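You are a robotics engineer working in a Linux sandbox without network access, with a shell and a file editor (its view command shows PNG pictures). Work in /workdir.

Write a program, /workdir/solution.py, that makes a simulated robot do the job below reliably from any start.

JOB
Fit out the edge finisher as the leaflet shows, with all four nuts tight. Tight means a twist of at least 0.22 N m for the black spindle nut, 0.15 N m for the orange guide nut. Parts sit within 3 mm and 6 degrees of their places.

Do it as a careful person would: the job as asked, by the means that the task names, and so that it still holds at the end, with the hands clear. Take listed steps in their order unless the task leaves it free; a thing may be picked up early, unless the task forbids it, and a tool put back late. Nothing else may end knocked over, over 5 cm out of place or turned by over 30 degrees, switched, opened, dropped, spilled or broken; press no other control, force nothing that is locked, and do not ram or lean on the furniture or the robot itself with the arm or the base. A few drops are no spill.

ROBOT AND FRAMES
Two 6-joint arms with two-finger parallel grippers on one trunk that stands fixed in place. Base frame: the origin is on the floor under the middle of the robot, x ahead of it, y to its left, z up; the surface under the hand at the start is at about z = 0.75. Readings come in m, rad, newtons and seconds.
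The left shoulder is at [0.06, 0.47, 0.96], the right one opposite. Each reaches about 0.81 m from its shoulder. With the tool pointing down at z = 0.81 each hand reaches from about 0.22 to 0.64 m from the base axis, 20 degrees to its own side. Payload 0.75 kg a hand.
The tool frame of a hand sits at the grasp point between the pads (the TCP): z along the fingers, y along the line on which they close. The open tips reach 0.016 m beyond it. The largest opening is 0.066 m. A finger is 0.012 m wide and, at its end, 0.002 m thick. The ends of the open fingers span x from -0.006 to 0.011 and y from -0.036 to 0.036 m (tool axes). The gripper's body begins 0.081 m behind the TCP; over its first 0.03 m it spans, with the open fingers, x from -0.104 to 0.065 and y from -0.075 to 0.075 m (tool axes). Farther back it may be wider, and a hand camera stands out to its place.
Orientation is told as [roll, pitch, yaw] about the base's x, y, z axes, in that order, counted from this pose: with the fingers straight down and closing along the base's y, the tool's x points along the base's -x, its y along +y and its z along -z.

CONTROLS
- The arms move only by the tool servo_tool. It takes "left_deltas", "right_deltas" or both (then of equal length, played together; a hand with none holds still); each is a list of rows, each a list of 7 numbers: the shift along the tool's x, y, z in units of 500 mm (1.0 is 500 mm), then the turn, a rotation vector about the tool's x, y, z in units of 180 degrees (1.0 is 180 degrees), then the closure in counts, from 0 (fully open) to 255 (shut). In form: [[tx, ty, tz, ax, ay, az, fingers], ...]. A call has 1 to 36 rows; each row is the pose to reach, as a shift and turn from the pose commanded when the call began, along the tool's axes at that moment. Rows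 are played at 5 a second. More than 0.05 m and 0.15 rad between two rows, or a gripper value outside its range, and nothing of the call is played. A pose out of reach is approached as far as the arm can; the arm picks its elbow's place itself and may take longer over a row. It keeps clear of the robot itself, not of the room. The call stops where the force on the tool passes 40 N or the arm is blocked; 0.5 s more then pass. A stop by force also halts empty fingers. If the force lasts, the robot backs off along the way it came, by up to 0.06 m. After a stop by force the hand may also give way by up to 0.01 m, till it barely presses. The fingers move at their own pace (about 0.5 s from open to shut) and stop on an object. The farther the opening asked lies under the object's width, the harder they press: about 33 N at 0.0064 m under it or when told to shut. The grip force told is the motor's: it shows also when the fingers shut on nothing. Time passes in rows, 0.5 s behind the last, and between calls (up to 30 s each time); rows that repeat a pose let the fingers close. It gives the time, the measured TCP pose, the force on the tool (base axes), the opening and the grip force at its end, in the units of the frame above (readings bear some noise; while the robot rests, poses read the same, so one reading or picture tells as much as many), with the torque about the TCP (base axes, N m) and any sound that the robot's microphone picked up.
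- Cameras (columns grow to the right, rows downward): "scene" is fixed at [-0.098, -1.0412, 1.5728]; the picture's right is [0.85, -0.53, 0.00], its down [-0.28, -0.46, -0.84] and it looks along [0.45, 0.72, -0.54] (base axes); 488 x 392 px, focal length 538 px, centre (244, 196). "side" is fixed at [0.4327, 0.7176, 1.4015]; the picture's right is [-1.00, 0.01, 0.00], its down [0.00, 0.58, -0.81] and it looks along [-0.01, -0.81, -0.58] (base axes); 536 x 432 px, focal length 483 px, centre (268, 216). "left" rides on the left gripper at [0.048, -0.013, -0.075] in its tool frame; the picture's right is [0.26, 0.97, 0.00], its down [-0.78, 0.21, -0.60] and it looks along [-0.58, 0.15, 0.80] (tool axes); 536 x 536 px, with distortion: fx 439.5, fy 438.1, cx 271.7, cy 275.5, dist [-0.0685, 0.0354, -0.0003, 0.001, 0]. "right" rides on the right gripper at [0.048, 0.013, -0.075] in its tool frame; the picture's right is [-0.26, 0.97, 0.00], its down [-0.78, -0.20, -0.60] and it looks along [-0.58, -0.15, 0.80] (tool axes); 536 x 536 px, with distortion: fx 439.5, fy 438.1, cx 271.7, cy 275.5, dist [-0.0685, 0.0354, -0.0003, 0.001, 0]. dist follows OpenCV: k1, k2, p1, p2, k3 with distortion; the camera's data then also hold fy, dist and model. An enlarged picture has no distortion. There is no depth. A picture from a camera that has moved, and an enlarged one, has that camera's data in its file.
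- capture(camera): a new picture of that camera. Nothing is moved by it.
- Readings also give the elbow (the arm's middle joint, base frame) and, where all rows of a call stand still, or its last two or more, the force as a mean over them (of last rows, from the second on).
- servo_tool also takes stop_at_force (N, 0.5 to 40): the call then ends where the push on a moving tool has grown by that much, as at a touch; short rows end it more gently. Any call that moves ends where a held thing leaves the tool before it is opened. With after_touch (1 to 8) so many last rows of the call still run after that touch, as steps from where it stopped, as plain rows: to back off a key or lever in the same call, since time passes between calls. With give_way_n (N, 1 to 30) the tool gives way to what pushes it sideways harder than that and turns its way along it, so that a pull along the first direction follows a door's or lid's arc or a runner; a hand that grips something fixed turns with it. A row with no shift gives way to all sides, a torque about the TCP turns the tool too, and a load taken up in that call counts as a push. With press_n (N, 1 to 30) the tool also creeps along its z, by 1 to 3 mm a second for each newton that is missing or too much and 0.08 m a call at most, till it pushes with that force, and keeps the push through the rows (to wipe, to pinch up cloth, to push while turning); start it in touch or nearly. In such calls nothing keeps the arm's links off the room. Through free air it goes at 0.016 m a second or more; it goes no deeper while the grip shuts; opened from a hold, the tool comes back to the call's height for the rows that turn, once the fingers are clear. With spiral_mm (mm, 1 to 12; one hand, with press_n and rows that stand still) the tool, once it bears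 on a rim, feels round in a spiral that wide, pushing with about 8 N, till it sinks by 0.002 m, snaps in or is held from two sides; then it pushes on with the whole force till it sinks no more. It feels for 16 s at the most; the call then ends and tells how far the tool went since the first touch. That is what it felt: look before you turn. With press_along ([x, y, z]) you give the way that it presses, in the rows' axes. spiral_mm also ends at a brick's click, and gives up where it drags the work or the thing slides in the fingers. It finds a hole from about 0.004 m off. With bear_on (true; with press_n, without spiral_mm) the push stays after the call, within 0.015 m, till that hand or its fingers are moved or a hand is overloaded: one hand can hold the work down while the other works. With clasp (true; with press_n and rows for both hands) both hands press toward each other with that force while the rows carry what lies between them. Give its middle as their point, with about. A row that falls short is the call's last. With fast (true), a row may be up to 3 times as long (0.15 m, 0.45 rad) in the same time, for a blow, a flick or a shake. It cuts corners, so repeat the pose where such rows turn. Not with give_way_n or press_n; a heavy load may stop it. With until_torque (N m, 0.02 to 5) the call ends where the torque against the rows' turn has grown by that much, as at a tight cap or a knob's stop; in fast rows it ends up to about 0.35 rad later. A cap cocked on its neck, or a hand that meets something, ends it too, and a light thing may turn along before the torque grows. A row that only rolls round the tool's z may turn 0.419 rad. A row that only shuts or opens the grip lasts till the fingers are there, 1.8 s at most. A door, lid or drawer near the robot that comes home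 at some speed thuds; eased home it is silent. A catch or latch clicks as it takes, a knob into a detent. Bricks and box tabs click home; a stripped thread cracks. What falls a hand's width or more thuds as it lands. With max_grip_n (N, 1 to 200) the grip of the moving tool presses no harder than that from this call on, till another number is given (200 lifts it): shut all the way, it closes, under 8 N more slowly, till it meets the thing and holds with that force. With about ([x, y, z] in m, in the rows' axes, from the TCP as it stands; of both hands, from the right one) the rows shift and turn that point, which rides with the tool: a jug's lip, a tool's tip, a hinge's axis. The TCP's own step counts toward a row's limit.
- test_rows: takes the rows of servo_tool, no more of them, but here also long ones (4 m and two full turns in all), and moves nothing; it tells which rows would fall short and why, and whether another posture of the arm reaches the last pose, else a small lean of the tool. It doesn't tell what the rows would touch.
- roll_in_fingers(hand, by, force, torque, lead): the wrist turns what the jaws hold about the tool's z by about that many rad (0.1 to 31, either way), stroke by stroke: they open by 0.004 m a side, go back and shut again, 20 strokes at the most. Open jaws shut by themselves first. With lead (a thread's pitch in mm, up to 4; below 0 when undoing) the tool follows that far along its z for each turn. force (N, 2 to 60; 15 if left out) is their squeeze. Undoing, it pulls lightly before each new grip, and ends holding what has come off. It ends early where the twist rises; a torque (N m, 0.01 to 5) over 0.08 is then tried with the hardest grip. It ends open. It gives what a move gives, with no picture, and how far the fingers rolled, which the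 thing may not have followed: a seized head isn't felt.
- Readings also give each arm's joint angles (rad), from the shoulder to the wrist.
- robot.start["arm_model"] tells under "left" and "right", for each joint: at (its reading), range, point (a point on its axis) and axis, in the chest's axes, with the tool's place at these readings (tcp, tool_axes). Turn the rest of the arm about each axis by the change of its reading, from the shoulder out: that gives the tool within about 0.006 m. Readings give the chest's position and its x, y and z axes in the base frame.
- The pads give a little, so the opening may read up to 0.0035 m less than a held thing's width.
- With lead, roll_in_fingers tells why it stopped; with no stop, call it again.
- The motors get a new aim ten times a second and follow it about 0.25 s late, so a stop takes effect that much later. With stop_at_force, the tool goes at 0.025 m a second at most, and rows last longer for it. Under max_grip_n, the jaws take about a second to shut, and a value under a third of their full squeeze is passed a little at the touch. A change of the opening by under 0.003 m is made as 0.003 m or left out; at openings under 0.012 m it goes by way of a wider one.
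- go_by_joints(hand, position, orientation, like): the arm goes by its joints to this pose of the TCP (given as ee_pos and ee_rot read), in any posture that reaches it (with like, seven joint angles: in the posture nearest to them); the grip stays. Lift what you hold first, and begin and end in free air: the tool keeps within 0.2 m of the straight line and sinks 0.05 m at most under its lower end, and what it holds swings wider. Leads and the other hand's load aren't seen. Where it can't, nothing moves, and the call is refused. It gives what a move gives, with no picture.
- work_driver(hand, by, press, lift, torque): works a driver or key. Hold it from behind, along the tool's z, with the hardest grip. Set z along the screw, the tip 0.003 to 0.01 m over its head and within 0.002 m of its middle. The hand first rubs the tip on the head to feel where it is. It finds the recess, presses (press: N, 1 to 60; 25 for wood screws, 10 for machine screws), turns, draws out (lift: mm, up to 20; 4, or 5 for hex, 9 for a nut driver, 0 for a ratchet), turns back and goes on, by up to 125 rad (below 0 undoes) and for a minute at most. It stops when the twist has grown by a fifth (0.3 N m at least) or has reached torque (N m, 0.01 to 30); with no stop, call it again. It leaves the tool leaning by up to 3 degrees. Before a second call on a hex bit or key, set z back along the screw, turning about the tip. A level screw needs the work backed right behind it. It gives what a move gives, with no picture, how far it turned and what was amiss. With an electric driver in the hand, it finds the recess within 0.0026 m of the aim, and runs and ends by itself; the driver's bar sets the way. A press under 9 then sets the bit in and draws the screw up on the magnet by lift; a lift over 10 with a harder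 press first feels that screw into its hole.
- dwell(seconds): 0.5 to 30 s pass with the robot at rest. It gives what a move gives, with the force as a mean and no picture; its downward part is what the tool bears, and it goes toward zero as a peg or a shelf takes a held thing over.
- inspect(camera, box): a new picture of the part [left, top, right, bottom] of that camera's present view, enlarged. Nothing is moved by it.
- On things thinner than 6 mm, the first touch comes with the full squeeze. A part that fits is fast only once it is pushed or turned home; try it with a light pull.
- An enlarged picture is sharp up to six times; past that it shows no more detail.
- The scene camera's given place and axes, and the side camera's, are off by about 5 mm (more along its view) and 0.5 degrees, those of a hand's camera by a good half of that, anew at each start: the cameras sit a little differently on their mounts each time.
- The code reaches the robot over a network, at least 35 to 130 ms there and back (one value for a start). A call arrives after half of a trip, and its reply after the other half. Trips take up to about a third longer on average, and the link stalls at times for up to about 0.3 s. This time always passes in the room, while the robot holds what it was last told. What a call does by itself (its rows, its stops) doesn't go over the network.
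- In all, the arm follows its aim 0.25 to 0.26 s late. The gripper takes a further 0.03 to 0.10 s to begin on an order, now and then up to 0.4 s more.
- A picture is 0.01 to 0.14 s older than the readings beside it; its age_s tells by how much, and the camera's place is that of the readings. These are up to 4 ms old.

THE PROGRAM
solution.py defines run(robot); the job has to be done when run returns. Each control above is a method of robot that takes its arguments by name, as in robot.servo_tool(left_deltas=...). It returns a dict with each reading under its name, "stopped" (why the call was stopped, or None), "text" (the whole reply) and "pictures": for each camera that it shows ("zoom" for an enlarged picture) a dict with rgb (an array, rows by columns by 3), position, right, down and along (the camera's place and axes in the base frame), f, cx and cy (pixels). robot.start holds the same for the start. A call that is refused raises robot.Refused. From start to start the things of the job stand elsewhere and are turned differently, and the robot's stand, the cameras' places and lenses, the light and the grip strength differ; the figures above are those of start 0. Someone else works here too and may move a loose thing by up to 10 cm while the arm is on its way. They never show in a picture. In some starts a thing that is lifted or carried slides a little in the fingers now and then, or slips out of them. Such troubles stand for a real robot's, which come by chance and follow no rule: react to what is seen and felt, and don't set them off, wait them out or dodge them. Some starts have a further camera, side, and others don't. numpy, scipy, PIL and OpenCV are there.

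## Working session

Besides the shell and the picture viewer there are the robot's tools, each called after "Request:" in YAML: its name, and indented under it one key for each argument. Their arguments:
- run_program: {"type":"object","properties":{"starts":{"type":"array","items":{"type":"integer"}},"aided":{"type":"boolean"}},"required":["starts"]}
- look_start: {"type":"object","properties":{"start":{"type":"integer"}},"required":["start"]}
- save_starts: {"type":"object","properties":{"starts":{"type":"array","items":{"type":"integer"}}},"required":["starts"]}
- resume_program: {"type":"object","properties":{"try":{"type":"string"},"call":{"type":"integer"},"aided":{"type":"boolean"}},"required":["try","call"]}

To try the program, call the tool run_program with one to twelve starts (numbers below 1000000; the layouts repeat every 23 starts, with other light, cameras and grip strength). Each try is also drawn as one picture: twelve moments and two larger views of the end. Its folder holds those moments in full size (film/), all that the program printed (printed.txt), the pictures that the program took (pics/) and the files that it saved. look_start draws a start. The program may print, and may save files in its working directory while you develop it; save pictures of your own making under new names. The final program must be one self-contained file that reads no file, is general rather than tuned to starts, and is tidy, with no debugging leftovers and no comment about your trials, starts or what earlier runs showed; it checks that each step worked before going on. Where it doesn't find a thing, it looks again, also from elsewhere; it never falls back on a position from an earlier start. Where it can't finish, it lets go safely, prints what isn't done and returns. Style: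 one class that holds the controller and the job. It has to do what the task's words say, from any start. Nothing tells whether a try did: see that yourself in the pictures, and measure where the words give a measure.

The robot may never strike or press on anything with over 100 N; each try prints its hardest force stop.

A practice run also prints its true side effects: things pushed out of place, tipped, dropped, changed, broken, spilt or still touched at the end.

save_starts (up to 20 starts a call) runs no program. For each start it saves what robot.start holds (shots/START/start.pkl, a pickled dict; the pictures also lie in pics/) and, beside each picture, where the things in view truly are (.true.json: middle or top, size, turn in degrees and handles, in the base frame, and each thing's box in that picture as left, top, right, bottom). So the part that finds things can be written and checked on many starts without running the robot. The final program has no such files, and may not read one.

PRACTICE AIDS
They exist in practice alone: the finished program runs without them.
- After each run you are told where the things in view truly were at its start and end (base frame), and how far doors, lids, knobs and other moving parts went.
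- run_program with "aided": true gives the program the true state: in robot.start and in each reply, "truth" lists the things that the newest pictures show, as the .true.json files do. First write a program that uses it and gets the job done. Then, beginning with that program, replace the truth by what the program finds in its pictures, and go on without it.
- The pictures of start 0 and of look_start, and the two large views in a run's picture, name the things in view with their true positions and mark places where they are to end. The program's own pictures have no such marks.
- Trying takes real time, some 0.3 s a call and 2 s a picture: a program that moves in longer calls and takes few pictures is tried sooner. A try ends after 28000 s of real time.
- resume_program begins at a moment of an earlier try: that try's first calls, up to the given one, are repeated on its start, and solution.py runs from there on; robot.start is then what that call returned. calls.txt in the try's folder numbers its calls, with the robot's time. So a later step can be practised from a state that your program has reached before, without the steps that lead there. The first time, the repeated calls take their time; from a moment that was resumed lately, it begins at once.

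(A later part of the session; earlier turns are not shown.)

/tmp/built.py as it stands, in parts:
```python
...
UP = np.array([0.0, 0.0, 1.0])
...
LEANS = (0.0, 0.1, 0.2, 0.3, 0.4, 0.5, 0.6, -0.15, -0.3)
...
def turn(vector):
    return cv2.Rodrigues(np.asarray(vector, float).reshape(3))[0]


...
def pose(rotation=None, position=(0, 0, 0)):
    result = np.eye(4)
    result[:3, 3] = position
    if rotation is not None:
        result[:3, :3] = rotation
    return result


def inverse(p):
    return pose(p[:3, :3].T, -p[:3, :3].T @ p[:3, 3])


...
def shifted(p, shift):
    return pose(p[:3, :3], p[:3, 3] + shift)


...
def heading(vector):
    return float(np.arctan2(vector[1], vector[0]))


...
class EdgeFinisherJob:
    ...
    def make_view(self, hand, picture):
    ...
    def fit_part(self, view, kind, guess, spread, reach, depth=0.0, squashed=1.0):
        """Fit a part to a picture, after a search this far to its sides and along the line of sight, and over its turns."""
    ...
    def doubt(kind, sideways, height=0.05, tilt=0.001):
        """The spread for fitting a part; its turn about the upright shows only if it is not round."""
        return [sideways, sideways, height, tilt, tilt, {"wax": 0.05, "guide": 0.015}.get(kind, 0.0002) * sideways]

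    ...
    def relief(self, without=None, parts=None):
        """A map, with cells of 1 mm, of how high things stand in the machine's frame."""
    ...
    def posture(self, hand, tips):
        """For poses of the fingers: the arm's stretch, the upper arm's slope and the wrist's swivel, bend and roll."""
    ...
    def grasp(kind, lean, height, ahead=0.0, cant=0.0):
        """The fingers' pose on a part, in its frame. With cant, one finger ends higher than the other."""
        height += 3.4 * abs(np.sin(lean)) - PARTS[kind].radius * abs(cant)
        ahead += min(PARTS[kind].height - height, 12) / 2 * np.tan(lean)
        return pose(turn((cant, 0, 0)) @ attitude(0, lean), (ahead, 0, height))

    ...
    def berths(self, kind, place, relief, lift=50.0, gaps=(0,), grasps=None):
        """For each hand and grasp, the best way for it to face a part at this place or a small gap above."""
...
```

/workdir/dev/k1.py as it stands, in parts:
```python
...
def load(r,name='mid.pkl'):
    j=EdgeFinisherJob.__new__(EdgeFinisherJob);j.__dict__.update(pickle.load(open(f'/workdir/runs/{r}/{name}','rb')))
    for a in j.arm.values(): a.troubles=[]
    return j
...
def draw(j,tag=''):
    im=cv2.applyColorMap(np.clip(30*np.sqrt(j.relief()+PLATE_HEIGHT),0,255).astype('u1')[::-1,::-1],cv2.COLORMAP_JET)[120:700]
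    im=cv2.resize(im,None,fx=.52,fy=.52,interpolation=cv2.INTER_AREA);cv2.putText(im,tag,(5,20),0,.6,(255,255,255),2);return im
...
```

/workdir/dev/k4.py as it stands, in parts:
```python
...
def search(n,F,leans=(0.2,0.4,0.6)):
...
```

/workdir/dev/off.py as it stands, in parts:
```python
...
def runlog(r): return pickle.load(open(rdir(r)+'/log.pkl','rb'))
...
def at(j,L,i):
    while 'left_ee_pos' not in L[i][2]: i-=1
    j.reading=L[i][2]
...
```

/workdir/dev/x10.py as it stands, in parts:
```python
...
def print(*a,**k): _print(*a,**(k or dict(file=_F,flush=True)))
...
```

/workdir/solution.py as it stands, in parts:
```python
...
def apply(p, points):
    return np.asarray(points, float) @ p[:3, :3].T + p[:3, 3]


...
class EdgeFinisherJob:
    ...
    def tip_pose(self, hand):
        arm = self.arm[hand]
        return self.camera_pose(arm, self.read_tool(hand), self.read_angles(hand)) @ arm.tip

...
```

```bash
cd /workdir; sed -n 1,175p src/20_fit.py; cat dev/off.py; ls runs/053_start35/pics | tail -12; cat dev/m2.py
```

```text
    # -------------------------------------------------------------------------------------- pictures

    @staticmethod
    def given_pose(picture):
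        axes = np.array([picture["right"], picture["down"], picture["along"]], float).T
        return pose(Rotation.from_matrix(axes).as_matrix(), 1000 * np.array(picture["position"]))

    def look(self, hand, point=None, radius=0.0):
        """Let the hand come to rest and take a picture with its camera; given a point, one enlarged round that."""
        self.call("dwell", seconds=0.5)
        if point is None:
            return self.make_view(hand, self.call("capture", camera=hand)["pictures"][hand])
        plain = SimpleNamespace(picture=self.robot.start["pictures"][hand])
        size = plain.picture["rgb"].shape[0]
        point = apply(self.arm[hand].tip @ inverse(self.tip_pose(hand)), point)
        half = int(np.clip(plain.picture["f"] * radius / point[2], size / 10, size / 2))
        left, top = np.clip(self.pixels(plain, point) - half, 0, size - 2 * half).astype(int).tolist()
        reply = self.call("inspect", camera=hand, box=[left, top, left + 2 * half, top + 2 * half])
        return self.make_view(hand, reply["pictures"]["zoom"])

    def make_view(self, hand, picture):
        rgb = picture["rgb"].astype("f4")
        red, green, blue = cv2.split(rgb)
        pale = 0.7 * blue + 0.3 * green - 0.6 * np.maximum(red - blue, 0)
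        lifted = 16 * np.sqrt(rgb + 6)
        grey = lifted.mean(2, keepdims=True)
        channels = cv2.GaussianBlur(np.dstack([pale, 0.58 * grey + 1.2 * (lifted - grey)]), (0, 0), 0.7)
        view = SimpleNamespace(picture=picture, rgb=rgb, channels=channels, hand=hand,
                               tool=self.read_tool(hand), angles=self.read_angles(hand))
        view.camera = self.camera_pose(self.arm[hand], view.tool, view.angles)
        view.blocked = self.finger_mask(view, self.opening(hand))
        return view

    @staticmethod
    def pixels(view, points):
        """Where points, given in the camera's frame, lie in the picture."""
        picture = view.picture
        flat = points[..., :2] / np.maximum(points[..., 2:], 1.0)
        if "dist" in picture:
            k1, k2, p1, p2, k3 = picture["dist"]
            x, y = flat[..., 0], flat[..., 1]
            r2 = np.minimum(x * x + y * y, 1.5)
            gain = 1 + r2 * (k1 + r2 * (k2 + r2 * k3))
            flat = np.stack([x * gain + 2 * p1 * x * y + p2 * (r2 + 2 * x * x),
                             y * gain + 2 * p2 * x * y + p1 * (r2 + 2 * y * y)], -1)
        return flat * (picture["f"], picture.get("fy", picture["f"])) + (picture["cx"] - 0.5, picture["cy"] - 0.5)

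    @staticmethod
    def in_sight(view, points, pixels):
        height, width = view.blocked.shape
        inside = (points[..., 2] > 15) & (pixels.min(-1) > 3) & (pixels[..., 0] < width - 4) & (pixels[..., 1] < height - 4)
        at = np.where(inside[..., None], pixels, 0).astype(int)
        return inside & ~view.blocked[at[..., 1], at[..., 0]]

    def project_edges(self, view, relative, points, tangents):
        """Edge points in the camera's frame, their pixels and their outward normals in the picture."""
        seen = apply(relative, points)
        pixels = self.pixels(view, seen)
        step = self.pixels(view, apply(relative, points + 0.1 * tangents)) - pixels
        step /= np.linalg.norm(step, axis=1)[:, None] + 1e-12
        return seen, pixels, np.stack([-step[:, 1], step[:, 0]], 1)

    @staticmethod
    def scan(view, pixels, normals, polarity, span):
        """Offsets and strengths of the edges that cross each normal."""
        offsets = np.arange(-span - 1, span + 1.1, 0.5)
        line = pixels[:, None] + offsets[None, :, None] * normals[:, None]
        across = normals[:, None, ::-1] * (1, -1)
        profile = sum(sample(view.channels, line + k * across) for k in (-1, 0, 1)) / 3
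        drop = profile[:, :-2] - profile[:, 2:]
        slope = np.where(polarity[:, None] == 0, np.linalg.norm(drop[..., 1:], axis=2), drop[..., 0] * polarity[:, None])
        before, here, after = slope[:, :-2], slope[:, 1:-1], slope[:, 2:]
        peak = (here > before) & (here >= after) & (here > 2.5)
        fine = 0.25 * (before - after) / np.minimum(before - 2 * here + after, -1e-6)
        return offsets[2:-2] + np.where(peak, fine, 0), np.where(peak, here / (np.abs(here) + 10), 0)

    @staticmethod
    def contrasts(view, grain):
        """Products of the picture's slopes at this grain, from which the contrast across any direction follows."""
        smooth = cv2.GaussianBlur(view.channels[..., 1:], (0, 0), grain)
        across, down = (cv2.Sobel(smooth, cv2.CV_32F, *order) * (grain / 4) for order in ((1, 0), (0, 1)))
        return np.dstack([(across * across).sum(2), 2 * (across * down).sum(2), (down * down).sum(2)])

    def seek(self, view, contrasts, edges, guess, shifts):
        """Score shifts of a thing, given in its own axes, by the contrast across its edges."""
        points, tangents, _ = edges(inverse(guess)[:3, 3])
        seen, _, normals = self.project_edges(view, guess, points, tangents)
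        seen = seen + (shifts @ guess[:3, :3].T)[:, None]
        pixels = self.pixels(view, seen)
        squares = np.stack([normals[:, 0] ** 2, normals[:, 0] * normals[:, 1], normals[:, 1] ** 2], 1)
        contrast = np.sqrt(np.maximum((sample(contrasts, pixels) * squares).sum(2), 0))
        return np.where(self.in_sight(view, seen, pixels), contrast / (contrast + 12), 0.15).mean(1)

    def fit_edges(self, view, edges, guess, spread, span, start=None):
        """Fit a thing's pose in the camera's frame to the picture.

        edges(eye) gives its edge points as seen from a place in its own frame; spread is the doubt in
        the guess, as six deviations or as a covariance, in its own axes.
        """
        prior = np.diag(1 / np.square(spread)) if np.ndim(spread) == 1 else np.linalg.inv(spread)
        fit = SimpleNamespace(pose=guess if start is None else start, support=0.0, share=0.0, information=0 * prior)
        for limit in [s for s in (30, 16, 9, 5) if s <= span] + [3, 2.5]:
            blur = 0.42 * limit if limit > 5 else 0.27 * limit
            points, tangents, polarity = edges(inverse(fit.pose)[:3, 3])
            seen, pixels, normals = self.project_edges(view, fit.pose, points, tangents)
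            use = self.in_sight(view, seen, pixels)
            if use.sum() < 8:
                fit.support = fit.share = 0.0
                break
            points, pixels, normals = points[use], pixels[use], normals[use]
            offsets, strengths = self.scan(view, pixels, normals, polarity[use], limit)
            for _ in range(4):
                seen = apply(fit.pose, points)
                now = self.pixels(view, seen)
                gaps = offsets - ((now - pixels) * normals).sum(1)[:, None]
                votes = strengths * np.exp(-0.5 * (gaps / blur) ** 2)
                total = votes.sum(1)
                weights, residuals = total / (total + 0.08), (votes * gaps).sum(1) / (total + 1e-9)
                rate = np.stack([((self.pixels(view, seen + 0.01 * axis) - now) * normals).sum(1) / 0.01
                                 for axis in fit.pose[:3, :3].T], 1)
                rate = np.hstack([rate, np.cross(points, rate)])
                fit.information = rate.T @ (rate * weights[:, None]) / blur ** 2
                pull = rate.T @ (weights * residuals) / blur ** 2 - prior @ difference(guess, fit.pose)
                fit.pose = fit.pose @ nudge(np.linalg.solve(fit.information + prior, pull))
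            fit.support, fit.share = weights.sum(), weights.mean()
        return fit

    # --------------------------------------------------------------------------------------- fingers

    @staticmethod
    def finger_corners(width, side, rise):
        """The inner and outer corners of a finger's cross-section, this far above its end."""
        inner, outer = side * (width / 2 + 0.098 * rise), side * (width / 2 + 2.2 + 0.426 * rise)
        return np.array([[4.9 + 0.357 * rise, inner, -rise], [-4.9 - 0.357 * rise, inner, -rise],
                         [-4.9 - 0.205 * rise, outer, -rise], [4.9 + 0.205 * rise, outer, -rise]])

    def finger_mask(self, view, width):
        mask = np.zeros(view.rgb.shape[:2], "u1")
        for side in (1, -1):
            corners = np.vstack([self.finger_corners(width, side, rise) for rise in range(0, 61, 10)])
            pixels = self.pixels(view, apply(self.arm[view.hand].tip, corners))
            cv2.fillConvexPoly(mask, cv2.convexHull(pixels.astype("i4")), 1)
        return cv2.dilate(mask, np.ones((9, 9), "u1")) > 0

    def finger_edges(self, width):
        edges = []
        for side in (1, -1):
            end, low, high = (self.finger_corners(width, side, rise) for rise in (0, 30, 45))
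            for a, b, count in ((end[0], end[1], 6), (end[1], high[1], 24), (low[3], end[3], 24)):
                edges.append((segment(*(a, b)[::side], count), 0))
        return gather(edges)

    def find_fingers(self, hand):
        """Learn from their outlines where the fingers are in front of the camera."""
        arm = self.arm[hand]
        view = self.look(hand)
        view.blocked[:] = False
        edges = self.finger_edges(self.opening(hand))
        guess = inverse(arm.mount) @ pose(None, TIP)
        dark = cv2.GaussianBlur(np.log(view.rgb.max(2) + 10), (0, 0), 1.5)
        shifts = np.stack(np.meshgrid(*[np.arange(-8, 8.1, 1.0)] * 3), -1).reshape(-1, 3)
        seen, _, normals = self.project_edges(view, guess, *edges[:2])
        pixels = self.pixels(view, seen + shifts[:, None])
        contrast = np.clip(sample(dark, pixels + 5 * normals) - sample(dark, pixels - 5 * normals), -0.5, 0.8).mean(1)
        fit = self.fit_edges(view, lambda eye: edges, guess, [4, 4, 4, 0.005, 0.005, 0.005], 9,
                             shifted(guess, shifts[contrast.argmax()]))
        if fit.share > 0.6:
            arm.tip = fit.pose
        return fit.share > 0.6

    # --------------------------------------------------------------------------------------- machine

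    def machine_edges(self, eye):
        """The edges of the machine that show from this place in its frame."""
        x, y = PLATE
import sys,pickle,glob,types,numpy as np,cv2,time,json
sys.path.insert(0,'/workdir/dev')
from mont import mont
np.set_printoptions(linewidth=200,suppress=True,precision=2)
_src=''.join(open(f).read() for f in sorted(glob.glob('/workdir/src/[0-8]*.py')))
open('/tmp/built.py','w').write(_src)
exec(compile(_src,'/tmp/built.py','exec'))
def job(start):
    return EdgeFinisherJob(SimpleNamespace(start=start,Refused=Exception))
def shot(s): return pickle.load(open(f'/workdir/shots/{s}/start.pkl','rb'))
def rdir(r): return glob.glob(f'/workdir/runs/{r:03d}_*')[0] if isinstance(r,int) else f'/workdir/runs/{r}'
def runlog(r): return pickle.load(open(rdir(r)+'/log.pkl','rb'))
def runstate(r): return pickle.load(open(rdir(r)+'/state.pkl','rb'))
def overlay(j,view,rel,edges,scale=1):
    pts,tan,pol=edges(inverse(rel)[:3,3]);seen,px,n=j.project_edges(view,rel,pts,tan);ok=j.in_sight(view,seen,px)
    im=cv2.resize(view.rgb.astype('u1'),None,fx=scale,fy=scale,interpolation=cv2.INTER_CUBIC)
    for p in px[ok]: cv2.circle(im,tuple(((p+.5)*scale).astype(int).tolist()),1,(0,255,0),-1)
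    return im
def at(j,L,i):
    while 'left_ee_pos' not in L[i][2]: i-=1
    j.reading=L[i][2]
NAMES={'steel collar':'collar','sanding drum':'drum','grooved burnisher':'burnisher','brass spacer':'spacer','felt buff':'felt','strap guide':'guide','beeswax stick':'wax','little gum jar':'jar','black spindle nut':'black nut','orange guide nut':'orange nut'}
def survey(name):
    d=f'/workdir/runs/{name}/';L=pickle.load(open(d+'log.pkl','rb'));j=job(L[0][2]);st=pickle.load(open(d+'state.pkl','rb'))
    for h,a in st.pop('arm').items(): j.arm[h].__dict__.update(a.__dict__)
    j.__dict__.update(st)
    vs=[]
    for o in pickle.load(open(d+'views.pkl','rb')):
        v=j.make_view(o.hand,o.picture);v.hand,v.tool,v.angles,v.camera,v.blocked,v.tag=o.hand,o.tool,o.angles,o.camera,o.blocked,o.tag;vs.append(v)
    T=[(NAMES[t['name']],np.array(t['centre'])*1000,np.radians(t['yaw'])) for t in L[0][2]['truth'] if t['name'] in NAMES]
    return j,vs,T
946_right.json
946_right.png
956_zoom.json
956_zoom.png
969_zoom.json
969_zoom.png
977_zoom.json
977_zoom.png
986_zoom.json
986_zoom.png
994_zoom.json
994_zoom.png
from k1 import *
j=load('051_start33','mid1.pkl')
for n in (254,257,314,371,428,485,542):
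    pic,hand,cam,w,mach,kind,guess,a,fp=pickle.load(open('/workdir/runs/051_start33/m_%04d.pkl'%n,'rb'))
    j.read_tool=lambda h:pose();j.read_angles=lambda h:np.zeros(6);j.camera_pose=lambda *x:cam;j.opening=lambda h:w
    v=j.make_view(hand,pic)
    for s in a[:1]:
        t=time.time();f=j.fit_part(v,kind,guess,*s);p=inverse(mach)@cam@f.pose
        print(n,'%.2f'%f.share,p[:3,3],np.degrees(heading(p[:,0]))%90,'%.1fs'%(time.time()-t))
```

```bash
cd /workdir; ls runs/053_start35/pics | grep '^11' | tr '\n' ' '; cat runs/053_start35/pics/1110_left.json | head -c 700; echo; cat > dev/gd1.py <<'E'
from k1 import *
import re
def picture(r,n):
    f=glob.glob(f'/workdir/runs/{r}/pics/{n:03d}_*.png')[0];p=json.load(open(f[:-3]+'json'));p['rgb']=cv2.imread(f)[...,::-1].copy();return p,f
def view_at(j,L,r,n,hand):
    at(j,L,n);p,f=picture(r,n);return j.make_view(hand,p)
if __name__=='__main__':
    r='053_start35';j=load(r,'mid12.pkl');L=runlog(r)
    seat=j.machine@pose(turn(UP*-np.pi/2),(-59.8,0,0))
    for n,z in ((1110,0),(1110,8),(1136,19),(1161,18),(1097,19)):
        v=view_at(j,L,r,n,'left')
        for s in [(j.doubt('guide',1,3,.005),3,4),(j.doubt('guide',2,8,.01),8,10),([3,3,3,.002,.02,.02],3,2),([8,8,8,.002,.03,.02],8,7),([5,5,5,.002,.1,.02],5,4)]:
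            t=time.time();f=j.fit_part(v,'guide',inverse(v.camera)@shifted(seat,UP*z),*s);m=inverse(j.machine)@v.camera@f.pose
            print(n,z,'%.2f'%f.share,m[:3,3].round(1),np.degrees(m[:2,2]).round(1),'yaw %.2f'%np.degrees(heading(m[:,0])),'%.1fs'%(time.time()-t))
E
cd dev; python3 gd1.py; grep -n "def doubt" -A8 ../src/*.py
```

```text
1112_zoom.json 1112_zoom.png 1122_zoom.json 1122_zoom.png 1135_left.json 1135_left.png 113_right.json 113_right.png 1141_left.json 1141_left.png 1147_left.json 1147_left.png 1149_left.json 1149_left.png 1160_left.json 1160_left.png 116_right.json 116_right.png 1173_left.json 1173_left.png 1181_left.json 1181_left.png 1185_left.json 1185_left.png 1187_left.json 1187_left.png 1199_left.json 1199_left.png 119_right.json 119_right.png 
../src/35_survey.py:109:    def doubt(kind, sideways, height=0.05, tilt=0.001):
../src/35_survey.py-110-        """The spread for fitting a part; its turn about the upright shows only if it is not round."""
../src/35_survey.py-111-        return [sideways, sideways, height, tilt, tilt, {"wax": 0.05, "guide": 0.015}.get(kind, 0.0002) * sideways]
../src/35_survey.py-112-
../src/35_survey.py-113-    def take_stock(self, views):
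../src/35_survey.py-114-        """Find the parts that are not yet fitted and map all else that stands about. Tells what is missing."""
../src/35_survey.py-115-        pictures = [(view, tints) for view in views if (tints := self.tints(view)) is not None]
../src/35_survey.py-116-        missing = [step.kind for step in STEPS[len(self.fitted):]]
../src/35_survey.py-117-        self.loose = []cat: runs/053_start35/pics/1110_left.json: No such file or directory
Traceback (most recent call last):
  File "/workdir/dev/gd1.py", line 11, in <module>
    v=view_at(j,L,r,n,'left')
  File "/workdir/dev/gd1.py", line 6, in view_at
    at(j,L,n);p,f=picture(r,n);return j.make_view(hand,p)
                  ~~~~~~~^^^^^
  File "/workdir/dev/gd1.py", line 4, in picture
    f=glob.glob(f'/workdir/runs/{r}/pics/{n:03d}_*.png')[0];p=json.load(open(f[:-3]+'json'));p['rgb']=cv2.imread(f)[...,::-1].copy();return p,f
      ~~~~~~~~~~~~~~~~~~~~~~~~~~~~~~~~~~~~~~~~~~~~~~~~~~^^^
IndexError: list index out of range
```

```bash
cd /workdir/dev; python3 - <<'E'
from k1 import *
r='053_start35';L=runlog(r)
calls=[i for i,(n,k,_) in enumerate(L) if n in('capture','inspect')]
fs=sorted(glob.glob(f'/workdir/runs/{r}/pics/*.png'),key=lambda f:int(f.split('/')[-1].split('_')[0]))
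print(len(calls),len(fs),calls[:5],[f.split('/')[-1] for f in fs[:8]],calls[-3:],[f.split('/')[-1] for f in fs[-3:]])
E
```

```text
238 242 [5, 7, 11, 13, 16] ['000_scene.png', '000_left.png', '000_right.png', '000_side.png', '006_left.png', '008_left.png', '014_left.png', '016_left.png'] [1352, 1355, 1358] ['1419_right.png', '1422_right.png', '1425_right.png']
```

```bash
cd /workdir/dev; python3 - <<'E'
import re
s=open('gd1.py').read()
s=s.replace("""def picture(r,n):
    f=glob.glob(f'/workdir/runs/{r}/pics/{n:03d}_*.png')[0];p=""","""def picture(r,n,L):
    calls=[i for i,(c,k,_) in enumerate(L) if c in('capture','inspect')]
    fs=[f for f in sorted(glob.glob(f'/workdir/runs/{r}/pics/*.png'),key=lambda f:int(f.split('/')[-1].split('_')[0])) if '/000_' not in f]
    f=fs[calls.index(n)];p=""").replace("picture(r,n);","picture(r,n,L);")
open('gd1.py','w').write(s)
E
python3 gd1.py
```

```text
1110 0 0.71 [-60.2   2.6   7.9] [-0.1 -0.1] yaw -89.99 0.2s
1110 0 0.85 [-60.3  -1.5   8. ] [0.1 0.1] yaw -90.03 0.8s
1110 0 0.35 [-60.5  -0.4   0.9] [0.  0.2] yaw -90.01 0.1s
1110 0 0.85 [-60.3  -1.6   8. ] [0.  0.1] yaw -90.03 1.7s
1110 0 0.84 [-60.3  -1.5   8. ] [0.  0.1] yaw -90.03 0.8s
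1110 8 0.85 [-60.3  -1.2   8.1] [0.1 0.1] yaw -90.03 0.1s
1110 8 0.85 [-60.3  -1.4   8. ] [0.1 0.1] yaw -90.03 0.7s
1110 8 0.85 [-60.3  -1.6   8. ] [0.  0.1] yaw -90.03 0.1s
1110 8 0.85 [-60.3  -1.5   8. ] [0.  0.1] yaw -90.03 1.6s
1110 8 0.85 [-60.2  -1.6   8. ] [0.  0.1] yaw -90.02 1.0s
1136 19 0.38 [-58.8   0.5  21.5] [0.  0.1] yaw -89.31 0.2s
1136 19 0.65 [-58.8   5.2  19. ] [-0.2  4.3] yaw -89.25 0.8s
1136 19 0.61 [-59.   15.2  18.3] [-0.   4.2] yaw -89.23 0.1s
1136 19 0.86 [-58.8  -0.2  19.5] [-0.   4.5] yaw -89.29 1.9s
1136 19 0.86 [-58.8  -0.2  19.4] [-0.   4.5] yaw -89.29 1.1s
1161 18 0.13 [-61.5   0.1  20.8] [-0.   0.1] yaw -90.13 0.2s
1161 18 0.50 [-56.7   3.1  21.1] [-0.1  2.6] yaw -88.15 0.8s
1161 18 0.12 [-62.    0.1  17.6] [-0. -0.] yaw -89.88 0.1s
1161 18 0.84 [-56.6  -1.   18.4] [-0.1  5.1] yaw -88.13 1.7s
1161 18 0.84 [-56.7  -0.9  18.3] [-0.1  5.2] yaw -88.13 1.2s
1097 19 0.86 [-61.3  -0.5  18.9] [ 0.  -0.3] yaw -89.65 0.2s
1097 19 0.86 [-61.3  -0.7  18.9] [ 0.1 -0.3] yaw -89.65 1.0s
1097 19 0.86 [-61.3  -0.8  18.8] [ 0.  -0.3] yaw -89.65 0.1s
1097 19 0.86 [-61.3  -0.9  18.8] [ 0.  -0.3] yaw -89.65 2.1s
1097 19 0.86 [-61.3  -0.9  18.8] [ 0.  -0.3] yaw -89.65 1.4s
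```

```bash
cd /workdir/dev; cat > gd2.py <<'E'
from gd1 import *
import os
for d in sorted(glob.glob('/workdir/runs/05[013]_*')+glob.glob('/workdir/runs/04[67]_*')):
    r=d.split('/')[-1]
    if not os.path.exists(d+'/mid12.pkl') or not os.path.exists(d+'/log.pkl'): continue
    T=open(d+'/o.txt').read().split('SAVED mid12')[-1].split('\n')
    k=[i for i,l in enumerate(T) if ' sight ' in l]
    if not k or 'RESUME=None' not in [l for l in open(d+'/solution.py') if l.startswith('RESUME=')][-1]: continue
    k=k[0];l=[l for l in T[:k] if 'see_hold' in l][-1];n=int(l.split()[0][1:])
    s=[l for l in T[k:] if 'sink left' in l][0];m=int(s.split()[0][1:]);c=int(s.split()[5])
    j=load(r,'mid12.pkl');L=runlog(r);hand=L[n][1]['camera']
    v=view_at(j,L,r,n,hand);xyz=np.array(re.search(r'at \[([^\]]*)\]',l).group(1).split(),float)
    f=max((j.fit_part(v,'guide',inverse(v.camera)@j.machine@pose(turn(UP*y),xyz),[3,3,3,.002,.02,.02],3,2) for y in (np.pi/2,)),key=lambda f:f.share)
    hold=inverse(j.tip_pose(hand))@v.camera@f.pose;out=[]
    for i in (n,m-c,m):
        at(j,L,i);p=inverse(j.machine)@j.tip_pose(hand)@hold;e=apply(p,[(-95,0,0),(95,0,0)])-[(-59.8,-95,0),(-59.8,95,0)]
        out.append('yaw %5.2f x %5.1f %5.1f y %4.1f z %4.1f %4.1f'%(np.degrees(heading(p[:,0]))-90,e[0,0],e[1,0],e[0,1],e[0,2],e[1,2]))
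    print(r,hand[0],'%.2f'%f.share,' | '.join(out))
E
python3 gd2.py
```

```text
046_start1 r 0.86 yaw -0.62 x  -1.6   0.5 y  1.3 z 34.7 33.1 | yaw  0.03 x   0.5   0.4 y -0.0 z 29.0 28.9 | yaw  0.13 x  -0.2  -0.6 y -0.2 z 17.3 19.6
046_start10 l 0.85 yaw -0.15 x  -0.1   0.4 y -0.5 z 28.9 29.6 | yaw  0.04 x   0.3   0.2 y  0.2 z 28.2 29.2 | yaw  0.15 x  -1.3  -1.8 y  0.4 z 15.9 17.5
046_start4 r 0.86 yaw -0.07 x  -0.5  -0.3 y  0.5 z 32.2 32.4 | yaw  0.03 x  -0.2  -0.3 y  0.3 z 27.5 28.7 | yaw  0.10 x  -0.2  -0.5 y  0.4 z 16.4 18.4
046_start5 l 0.84 yaw  0.02 x   0.1   0.0 y  0.9 z 34.3 34.9 | yaw -0.00 x   0.0   0.1 y  0.1 z 27.6 29.2 | yaw -0.01 x   0.2   0.3 y  0.0 z 17.6 20.4
046_start6 r 0.83 yaw -0.18 x  -0.4   0.2 y  0.2 z 35.5 33.7 | yaw -0.16 x  -0.2   0.3 y -0.3 z 29.6 28.0 | yaw -0.18 x  -0.8  -0.2 y -0.3 z 19.3 15.8
047_start12 l 0.85 yaw -0.25 x  -0.2   0.7 y -0.5 z 33.7 34.9 | yaw -0.19 x   0.2   0.8 y  0.3 z 27.4 29.1 | yaw  0.17 x  -0.5  -1.0 y -1.3 z 15.0 16.5
047_start14 l 0.85 yaw -0.16 x  -0.9  -0.3 y  1.0 z 34.2 33.5 | yaw -0.24 x  -0.2   0.6 y  0.3 z 29.1 29.7 | yaw -0.18 x  -0.1   0.5 y -0.1 z 19.0 19.1
047_start17 l 0.83 yaw -0.05 x   0.4   0.6 y -0.2 z 33.0 34.5 | yaw  0.03 x   0.3   0.1 y -0.1 z 27.5 30.2 | yaw  0.14 x  -1.0  -1.4 y  0.1 z 16.9 18.5
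047_start20 l 0.81 yaw -0.26 x  -0.3   0.5 y -1.8 z 32.8 35.2 | yaw -0.16 x  -0.3   0.3 y -0.2 z 28.1 30.6 | yaw -0.06 x   1.4   1.6 y -1.8 z 18.8 20.0
047_start22 r 0.83 yaw -0.22 x  -0.7   0.1 y  0.0 z 34.6 32.6 | yaw -0.26 x  -0.9  -0.0 y -0.2 z 30.1 27.2 | yaw -0.18 x  -0.9  -0.3 y -0.3 z 18.1 16.1
050_start15 l 0.84 yaw -0.11 x  -0.3   0.1 y -0.1 z 33.0 34.7 | yaw -0.08 x  -0.0   0.2 y -0.4 z 27.8 30.5 | yaw  0.06 x   0.3   0.1 y -0.8 z 17.9 20.9
050_start16 l 0.86 yaw -0.23 x  -1.1  -0.3 y -0.8 z 33.2 33.4 | yaw -0.32 x  -0.8   0.3 y -0.2 z 29.5 28.6 | yaw -0.23 x  -1.3  -0.5 y -0.2 z 18.8 17.8
050_start18 r 0.83 yaw  0.17 x  -0.6  -1.1 y -0.7 z 34.0 34.0 | yaw -0.25 x  -0.1   0.7 y -0.3 z 29.0 27.8 | yaw -0.21 x  -0.2   0.5 y  1.2 z 19.7 18.5
050_start21 l 0.87 yaw -0.09 x   0.4   0.7 y  0.2 z 32.7 34.2 | yaw  0.04 x   0.3   0.2 y -0.3 z 27.7 29.4 | yaw  0.03 x   0.5   0.4 y  0.6 z 17.1 19.3
050_start8 l 0.81 yaw  0.05 x  -0.8  -1.0 y  1.1 z 34.1 34.8 | yaw  0.11 x   0.4   0.0 y -0.1 z 27.0 29.1 | yaw  0.19 x   0.1  -0.5 y -0.4 z 17.8 19.9
051_start23 r 0.87 yaw -0.09 x  -0.9  -0.6 y  0.1 z 34.5 33.5 | yaw -0.09 x  -0.4  -0.1 y -0.0 z 30.0 27.3 | yaw -0.05 x  -1.1  -0.9 y -0.1 z 18.6 16.8
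051_start24 r 0.86 yaw -0.24 x  -0.7   0.1 y -0.2 z 35.3 33.6 | yaw -0.17 x  -0.6  -0.0 y -0.4 z 29.2 26.2 | yaw -0.11 x  -0.7  -0.3 y -0.7 z 19.9 17.0
051_start25 r 0.85 yaw  0.16 x  -0.1  -0.7 y  0.4 z 32.3 31.0 | yaw  0.18 x   0.1  -0.5 y -0.1 z 29.4 28.1 | yaw  0.00 x  -0.5  -0.5 y  0.0 z 20.1 18.4
051_start26 l 0.86 yaw  0.17 x   0.4  -0.2 y  0.4 z 33.0 34.4 | yaw  0.04 x   0.2   0.1 y  0.3 z 27.1 28.5 | yaw  0.10 x   0.2  -0.1 y -0.1 z 17.4 19.9
051_start27 r 0.85 yaw -0.24 x  -0.3   0.5 y  0.8 z 36.4 33.7 | yaw -0.14 x  -0.7  -0.2 y -0.0 z 28.9 28.4 | yaw -0.07 x  -1.5  -1.3 y -1.0 z 18.4 18.3
051_start28 l 0.84 yaw  0.13 x  -0.3  -0.8 y -0.9 z 32.9 33.8 | yaw  0.11 x  -0.2  -0.5 y -0.7 z 27.7 29.5 | yaw  0.20 x  -0.2  -0.9 y  0.5 z 15.5 17.3
051_start29 r 0.84 yaw -0.48 x  -0.9   0.6 y  0.4 z 37.5 33.7 | yaw  0.02 x  -0.4  -0.5 y -0.1 z 29.5 28.7 | yaw -0.21 x   0.3   1.0 y  0.6 z 16.2 20.3
051_start30 l 0.86 yaw -0.01 x   0.9   1.0 y -0.9 z 33.8 35.4 | yaw -0.07 x   0.2   0.5 y  0.1 z 27.7 30.2 | yaw -0.10 x  -1.4  -1.1 y -0.0 z 16.8 19.2
051_start32 r 0.86 yaw -0.04 x   0.5   0.6 y  1.8 z 36.1 35.7 | yaw  0.06 x  -0.3  -0.4 y -0.1 z 27.8 27.8 | yaw  0.16 x  -1.4  -1.9 y  0.0 z 18.1 19.3
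051_start34 l 0.84 yaw -0.12 x  -0.3   0.1 y  1.2 z 32.8 33.5 | yaw -0.15 x  -0.3   0.2 y  0.1 z 28.5 29.5 | yaw -0.02 x  -0.7  -0.7 y  0.8 z 18.6 18.9
051_start42 l 0.84 yaw -0.18 x  -0.2   0.4 y -1.1 z 33.3 35.4 | yaw -0.08 x  -0.1   0.2 y  0.1 z 27.4 28.0 | yaw -0.08 x  -0.7  -0.5 y  0.7 z 19.7 18.6
053_start35 l 0.84 yaw  0.15 x   0.1  -0.4 y -1.0 z 34.5 34.8 | yaw  0.16 x   0.1  -0.5 y  0.1 z 27.0 28.5 | yaw  0.32 x  -0.8  -1.9 y -0.5 z 18.7 19.4
053_start40 l 0.84 yaw -0.26 x  -0.3   0.6 y -0.2 z 33.3 34.6 | yaw -0.13 x  -0.5  -0.0 y  0.0 z 27.5 29.0 | yaw -0.08 x  -0.8  -0.5 y  0.1 z 18.1 19.5
```

```bash
cd /workdir/dev; cat > gd3.py <<'E'
from k1 import *
import os
seen={}
for d in sorted(glob.glob('/workdir/runs/0[45][0-9]_*')):
    r=d.split('/')[-1]
    if os.path.exists(d+'/mid12.pkl'): seen[int(r.split('start')[1])%23]=r
for n,r in sorted(seen.items()):
    j=load(r,'mid12.pkl');out=[]
    for offs in ((0,),(-15,15),(-30,30),(-45,45)):
        grasps=[(j.grasp('guide',lean,3.5,a),(lean/.2)**2/2) for lean in LEANS for a in offs]
        w=min(j.berths('guide',pose(turn(UP*np.pi/2),(-59.8,0,0)),j.relief(),37.6,(0,5,10),grasps),key=lambda w:w.cost)
        tip=j.machine@w.place@w.grasp
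        out.append('%s c%4.1f l%5.2f a%3.0f g%2.0f d%.0f'%(w.hand[0],w.cost,np.arctan2(w.grasp[0,2],-w.grasp[2,2]),w.grasp[0,3],w.place[2,3],j.posture(w.hand,tip)[0]))
    print(n,j.machine[:2,3].round(),' | '.join(out))
E
python3 gd3.py
```

```text
0 [446. -90.] r c 0.4 l-0.15 a -1 g 0 d529 | r c 0.2 l 0.00 a 15 g 0 d516 | r c 0.8 l 0.20 a 31 g 0 d495 | r c 1.7 l 0.10 a 45 g 0 d523
1 [444. -91.] r c 0.4 l-0.15 a -1 g 0 d529 | r c 0.2 l 0.00 a 15 g 0 d516 | r c 0.7 l 0.20 a 31 g 0 d495 | r c 1.6 l 0.10 a 45 g 0 d523
2 [496. -42.] r c 1.7 l 0.00 a  0 g 0 d576 | r c 0.4 l 0.10 a 15 g 0 d571 | r c 0.7 l 0.20 a 31 g 0 d566 | l c 1.9 l 0.20 a-44 g 0 d572
3 [445. 110.] l c 0.3 l 0.10 a  0 g 0 d475 | l c 0.2 l 0.00 a-15 g 0 d480 | l c 0.8 l-0.15 a-31 g 0 d492 | l c 1.9 l 0.00 a-45 g 0 d458
4 [443.  13.] l c 0.3 l 0.10 a  0 g 0 d550 | l c 0.1 l 0.00 a-15 g 0 d555 | l c 0.8 l-0.15 a-31 g 0 d568 | l c 1.8 l 0.20 a-44 g 0 d498
5 [498.  62.] l c 0.3 l 0.10 a  0 g 0 d546 | l c 0.2 l 0.00 a-15 g 0 d551 | l c 0.9 l-0.15 a-31 g 0 d563 | l c 1.9 l 0.20 a-44 g 0 d501
6 [445. -92.] r c 0.4 l-0.15 a -1 g 0 d530 | r c 0.2 l 0.00 a 15 g 0 d517 | r c 0.7 l 0.20 a 31 g 0 d496 | r c 1.6 l 0.10 a 45 g 0 d524
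7 [445.  61.] l c 0.3 l 0.10 a  0 g 0 d511 | l c 0.2 l 0.00 a-15 g 0 d515 | l c 0.8 l-0.15 a-31 g 0 d528 | l c 1.8 l 0.20 a-44 g 0 d462
8 [487.  58.] l c 0.3 l 0.10 a  0 g 0 d544 | l c 0.2 l 0.00 a-15 g 0 d549 | l c 0.9 l-0.15 a-31 g 0 d561 | l c 1.9 l 0.20 a-44 g 0 d498
9 [497. -43.] r c 1.6 l 0.00 a  0 g 0 d574 | r c 0.4 l 0.10 a 15 g 0 d569 | r c 0.7 l 0.20 a 31 g 0 d564 | l c 1.9 l 0.20 a-44 g 0 d573
10 [494. -43.] r c 1.7 l 0.00 a  0 g 0 d575 | r c 0.4 l 0.10 a 15 g 0 d570 | r c 0.7 l 0.20 a 31 g 0 d565 | l c 1.9 l 0.20 a-44 g 0 d574
11 [438. 112.] l c 0.3 l 0.10 a  0 g 0 d470 | l c 0.2 l 0.00 a-15 g 0 d474 | l c 0.8 l-0.15 a-31 g 0 d486 | l c 1.9 l 0.00 a-45 g 0 d453
12 [507. -41.] r c 2.6 l 0.00 a  0 g 0 d585 | r c 1.0 l 0.10 a 15 g 0 d580 | r c 1.0 l 0.20 a 31 g 0 d576 | l c 2.3 l 0.20 a-44 g 0 d579
14 [393.  63.] l c 0.3 l 0.10 a  0 g 0 d478 | l c 0.1 l 0.00 a-15 g 0 d483 | l c 0.8 l-0.15 a-31 g 0 d496 | l c 1.8 l 0.20 a-44 g 0 d426
15 [446.  10.] l c 0.3 l 0.10 a  0 g 0 d551 | l c 0.1 l 0.00 a-15 g 0 d556 | l c 0.8 l-0.15 a-31 g 0 d570 | l c 1.8 l 0.20 a-44 g 0 d500
16 [500.  63.] l c 0.3 l 0.10 a  0 g 0 d548 | l c 0.2 l 0.00 a-15 g 0 d552 | l c 0.9 l-0.15 a-31 g 0 d564 | l c 1.9 l 0.20 a-44 g 0 d503
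17 [444. 107.] l c 0.3 l 0.10 a  0 g 0 d477 | l c 0.2 l 0.00 a-15 g 0 d482 | l c 0.8 l-0.15 a-31 g 0 d494 | l c 1.9 l 0.00 a-45 g 0 d461
18 [ 501. -135.] r c 0.5 l-0.15 a -1 g 0 d533 | r c 0.2 l 0.00 a 15 g 0 d523 | r c 0.8 l 0.20 a 31 g 0 d505 | r c 1.7 l 0.10 a 45 g 0 d528
19 [547.  13.] l c 3.7 l 0.30 a  1 g 0 d586 | l c 3.7 l 0.30 a-14 g 0 d576 | l c 2.9 l 0.20 a-29 g 0 d580 | l c 1.9 l 0.20 a-44 g 0 d570
20 [450.  54.] l c 0.3 l 0.10 a  0 g 0 d520 | l c 0.2 l 0.00 a-15 g 0 d525 | l c 0.8 l-0.15 a-31 g 0 d538 | l c 1.8 l 0.20 a-44 g 0 d472
21 [490.  62.] l c 0.3 l 0.10 a  0 g 0 d542 | l c 0.2 l 0.00 a-15 g 0 d547 | l c 0.9 l-0.15 a-31 g 0 d559 | l c 1.9 l 0.20 a-44 g 0 d496
22 [449. -90.] r c 0.4 l-0.15 a -1 g 0 d533 | r c 0.2 l 0.00 a 15 g 0 d520 | r c 0.7 l 0.20 a 31 g 0 d499 | r c 1.6 l 0.10 a 45 g 0 d527
```

```bash
cd /workdir/dev; cat > gd4.py <<'E'
from k1 import *
j=load('053_start35','mid12.pkl');part=[p for p in j.loose if p.kind=='guide'][0]
print(j.machine[:2,3],heading(j.machine[:,0]),[(p.kind,p.place[:2,3].round()) for p in j.loose])
grasps=[(j.grasp('guide',lean,3.5,a),(lean/.2)**2/2+abs(a)/15) for lean in LEANS for a in (0,-15,15,-30,30)]
S=j.berths('guide',part.place,j.relief(part),grasps=grasps)
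G=j.berths('guide',pose(turn(UP*np.pi/2),(-59.8,0,0)),j.relief(),37.6,(0,5,10),grasps)
for s,g in sorted(zip(S,G),key=lambda p:p[0].cost+p[1].cost)[:8]+[p for p in zip(S,G) if p[0].hand=='right' and abs(p[0].grasp[0,3])<3]:
    print(s.hand,'l%5.2f a%3.0f'%(np.arctan2(s.grasp[0,2],-s.grasp[2,2]),s.grasp[0,3]),'%.1f %.1f'%(s.cost,g.cost),g.place[2,3])
cv2.imwrite('/workdir/v/a.png',cv2.resize(draw(j),None,fx=2,fy=2))
E
python3 gd4.py
```

```text
[506.9  -40.86] -0.001153160211465409 [('guide', array([-127.,  -44.])), ('orange nut', array([  28., -293.])), ('orange nut', array([-204.,  336.]))]
left l 0.30 a-29 3.2 5.2 0.0
left l 0.20 a-29 2.8 6.2 0.0
left l 0.30 a-14 3.9 5.6 0.0
left l 0.40 a-28 4.1 5.6 0.0
left l 0.40 a-13 4.0 6.2 5.0
left l 0.50 a-13 4.6 7.8 5.0
left l 0.50 a-28 5.3 7.2 0.0
left l 0.40 a  2 5.9 6.6 5.0
right l 0.00 a  0 inf 2.6 0.0
right l 0.10 a  0 inf 3.7 10.0
right l 0.20 a  1 9.3 inf 0.0
right l 0.30 a  1 8.3 inf 0.0
right l 0.40 a  2 7.8 inf 0.0
right l 0.50 a  2 7.8 inf 0.0
right l 0.60 a  2 9.0 inf 0.0
right l-0.15 a -1 inf inf 0.0
right l-0.30 a -1 6.6 inf 0.0
```

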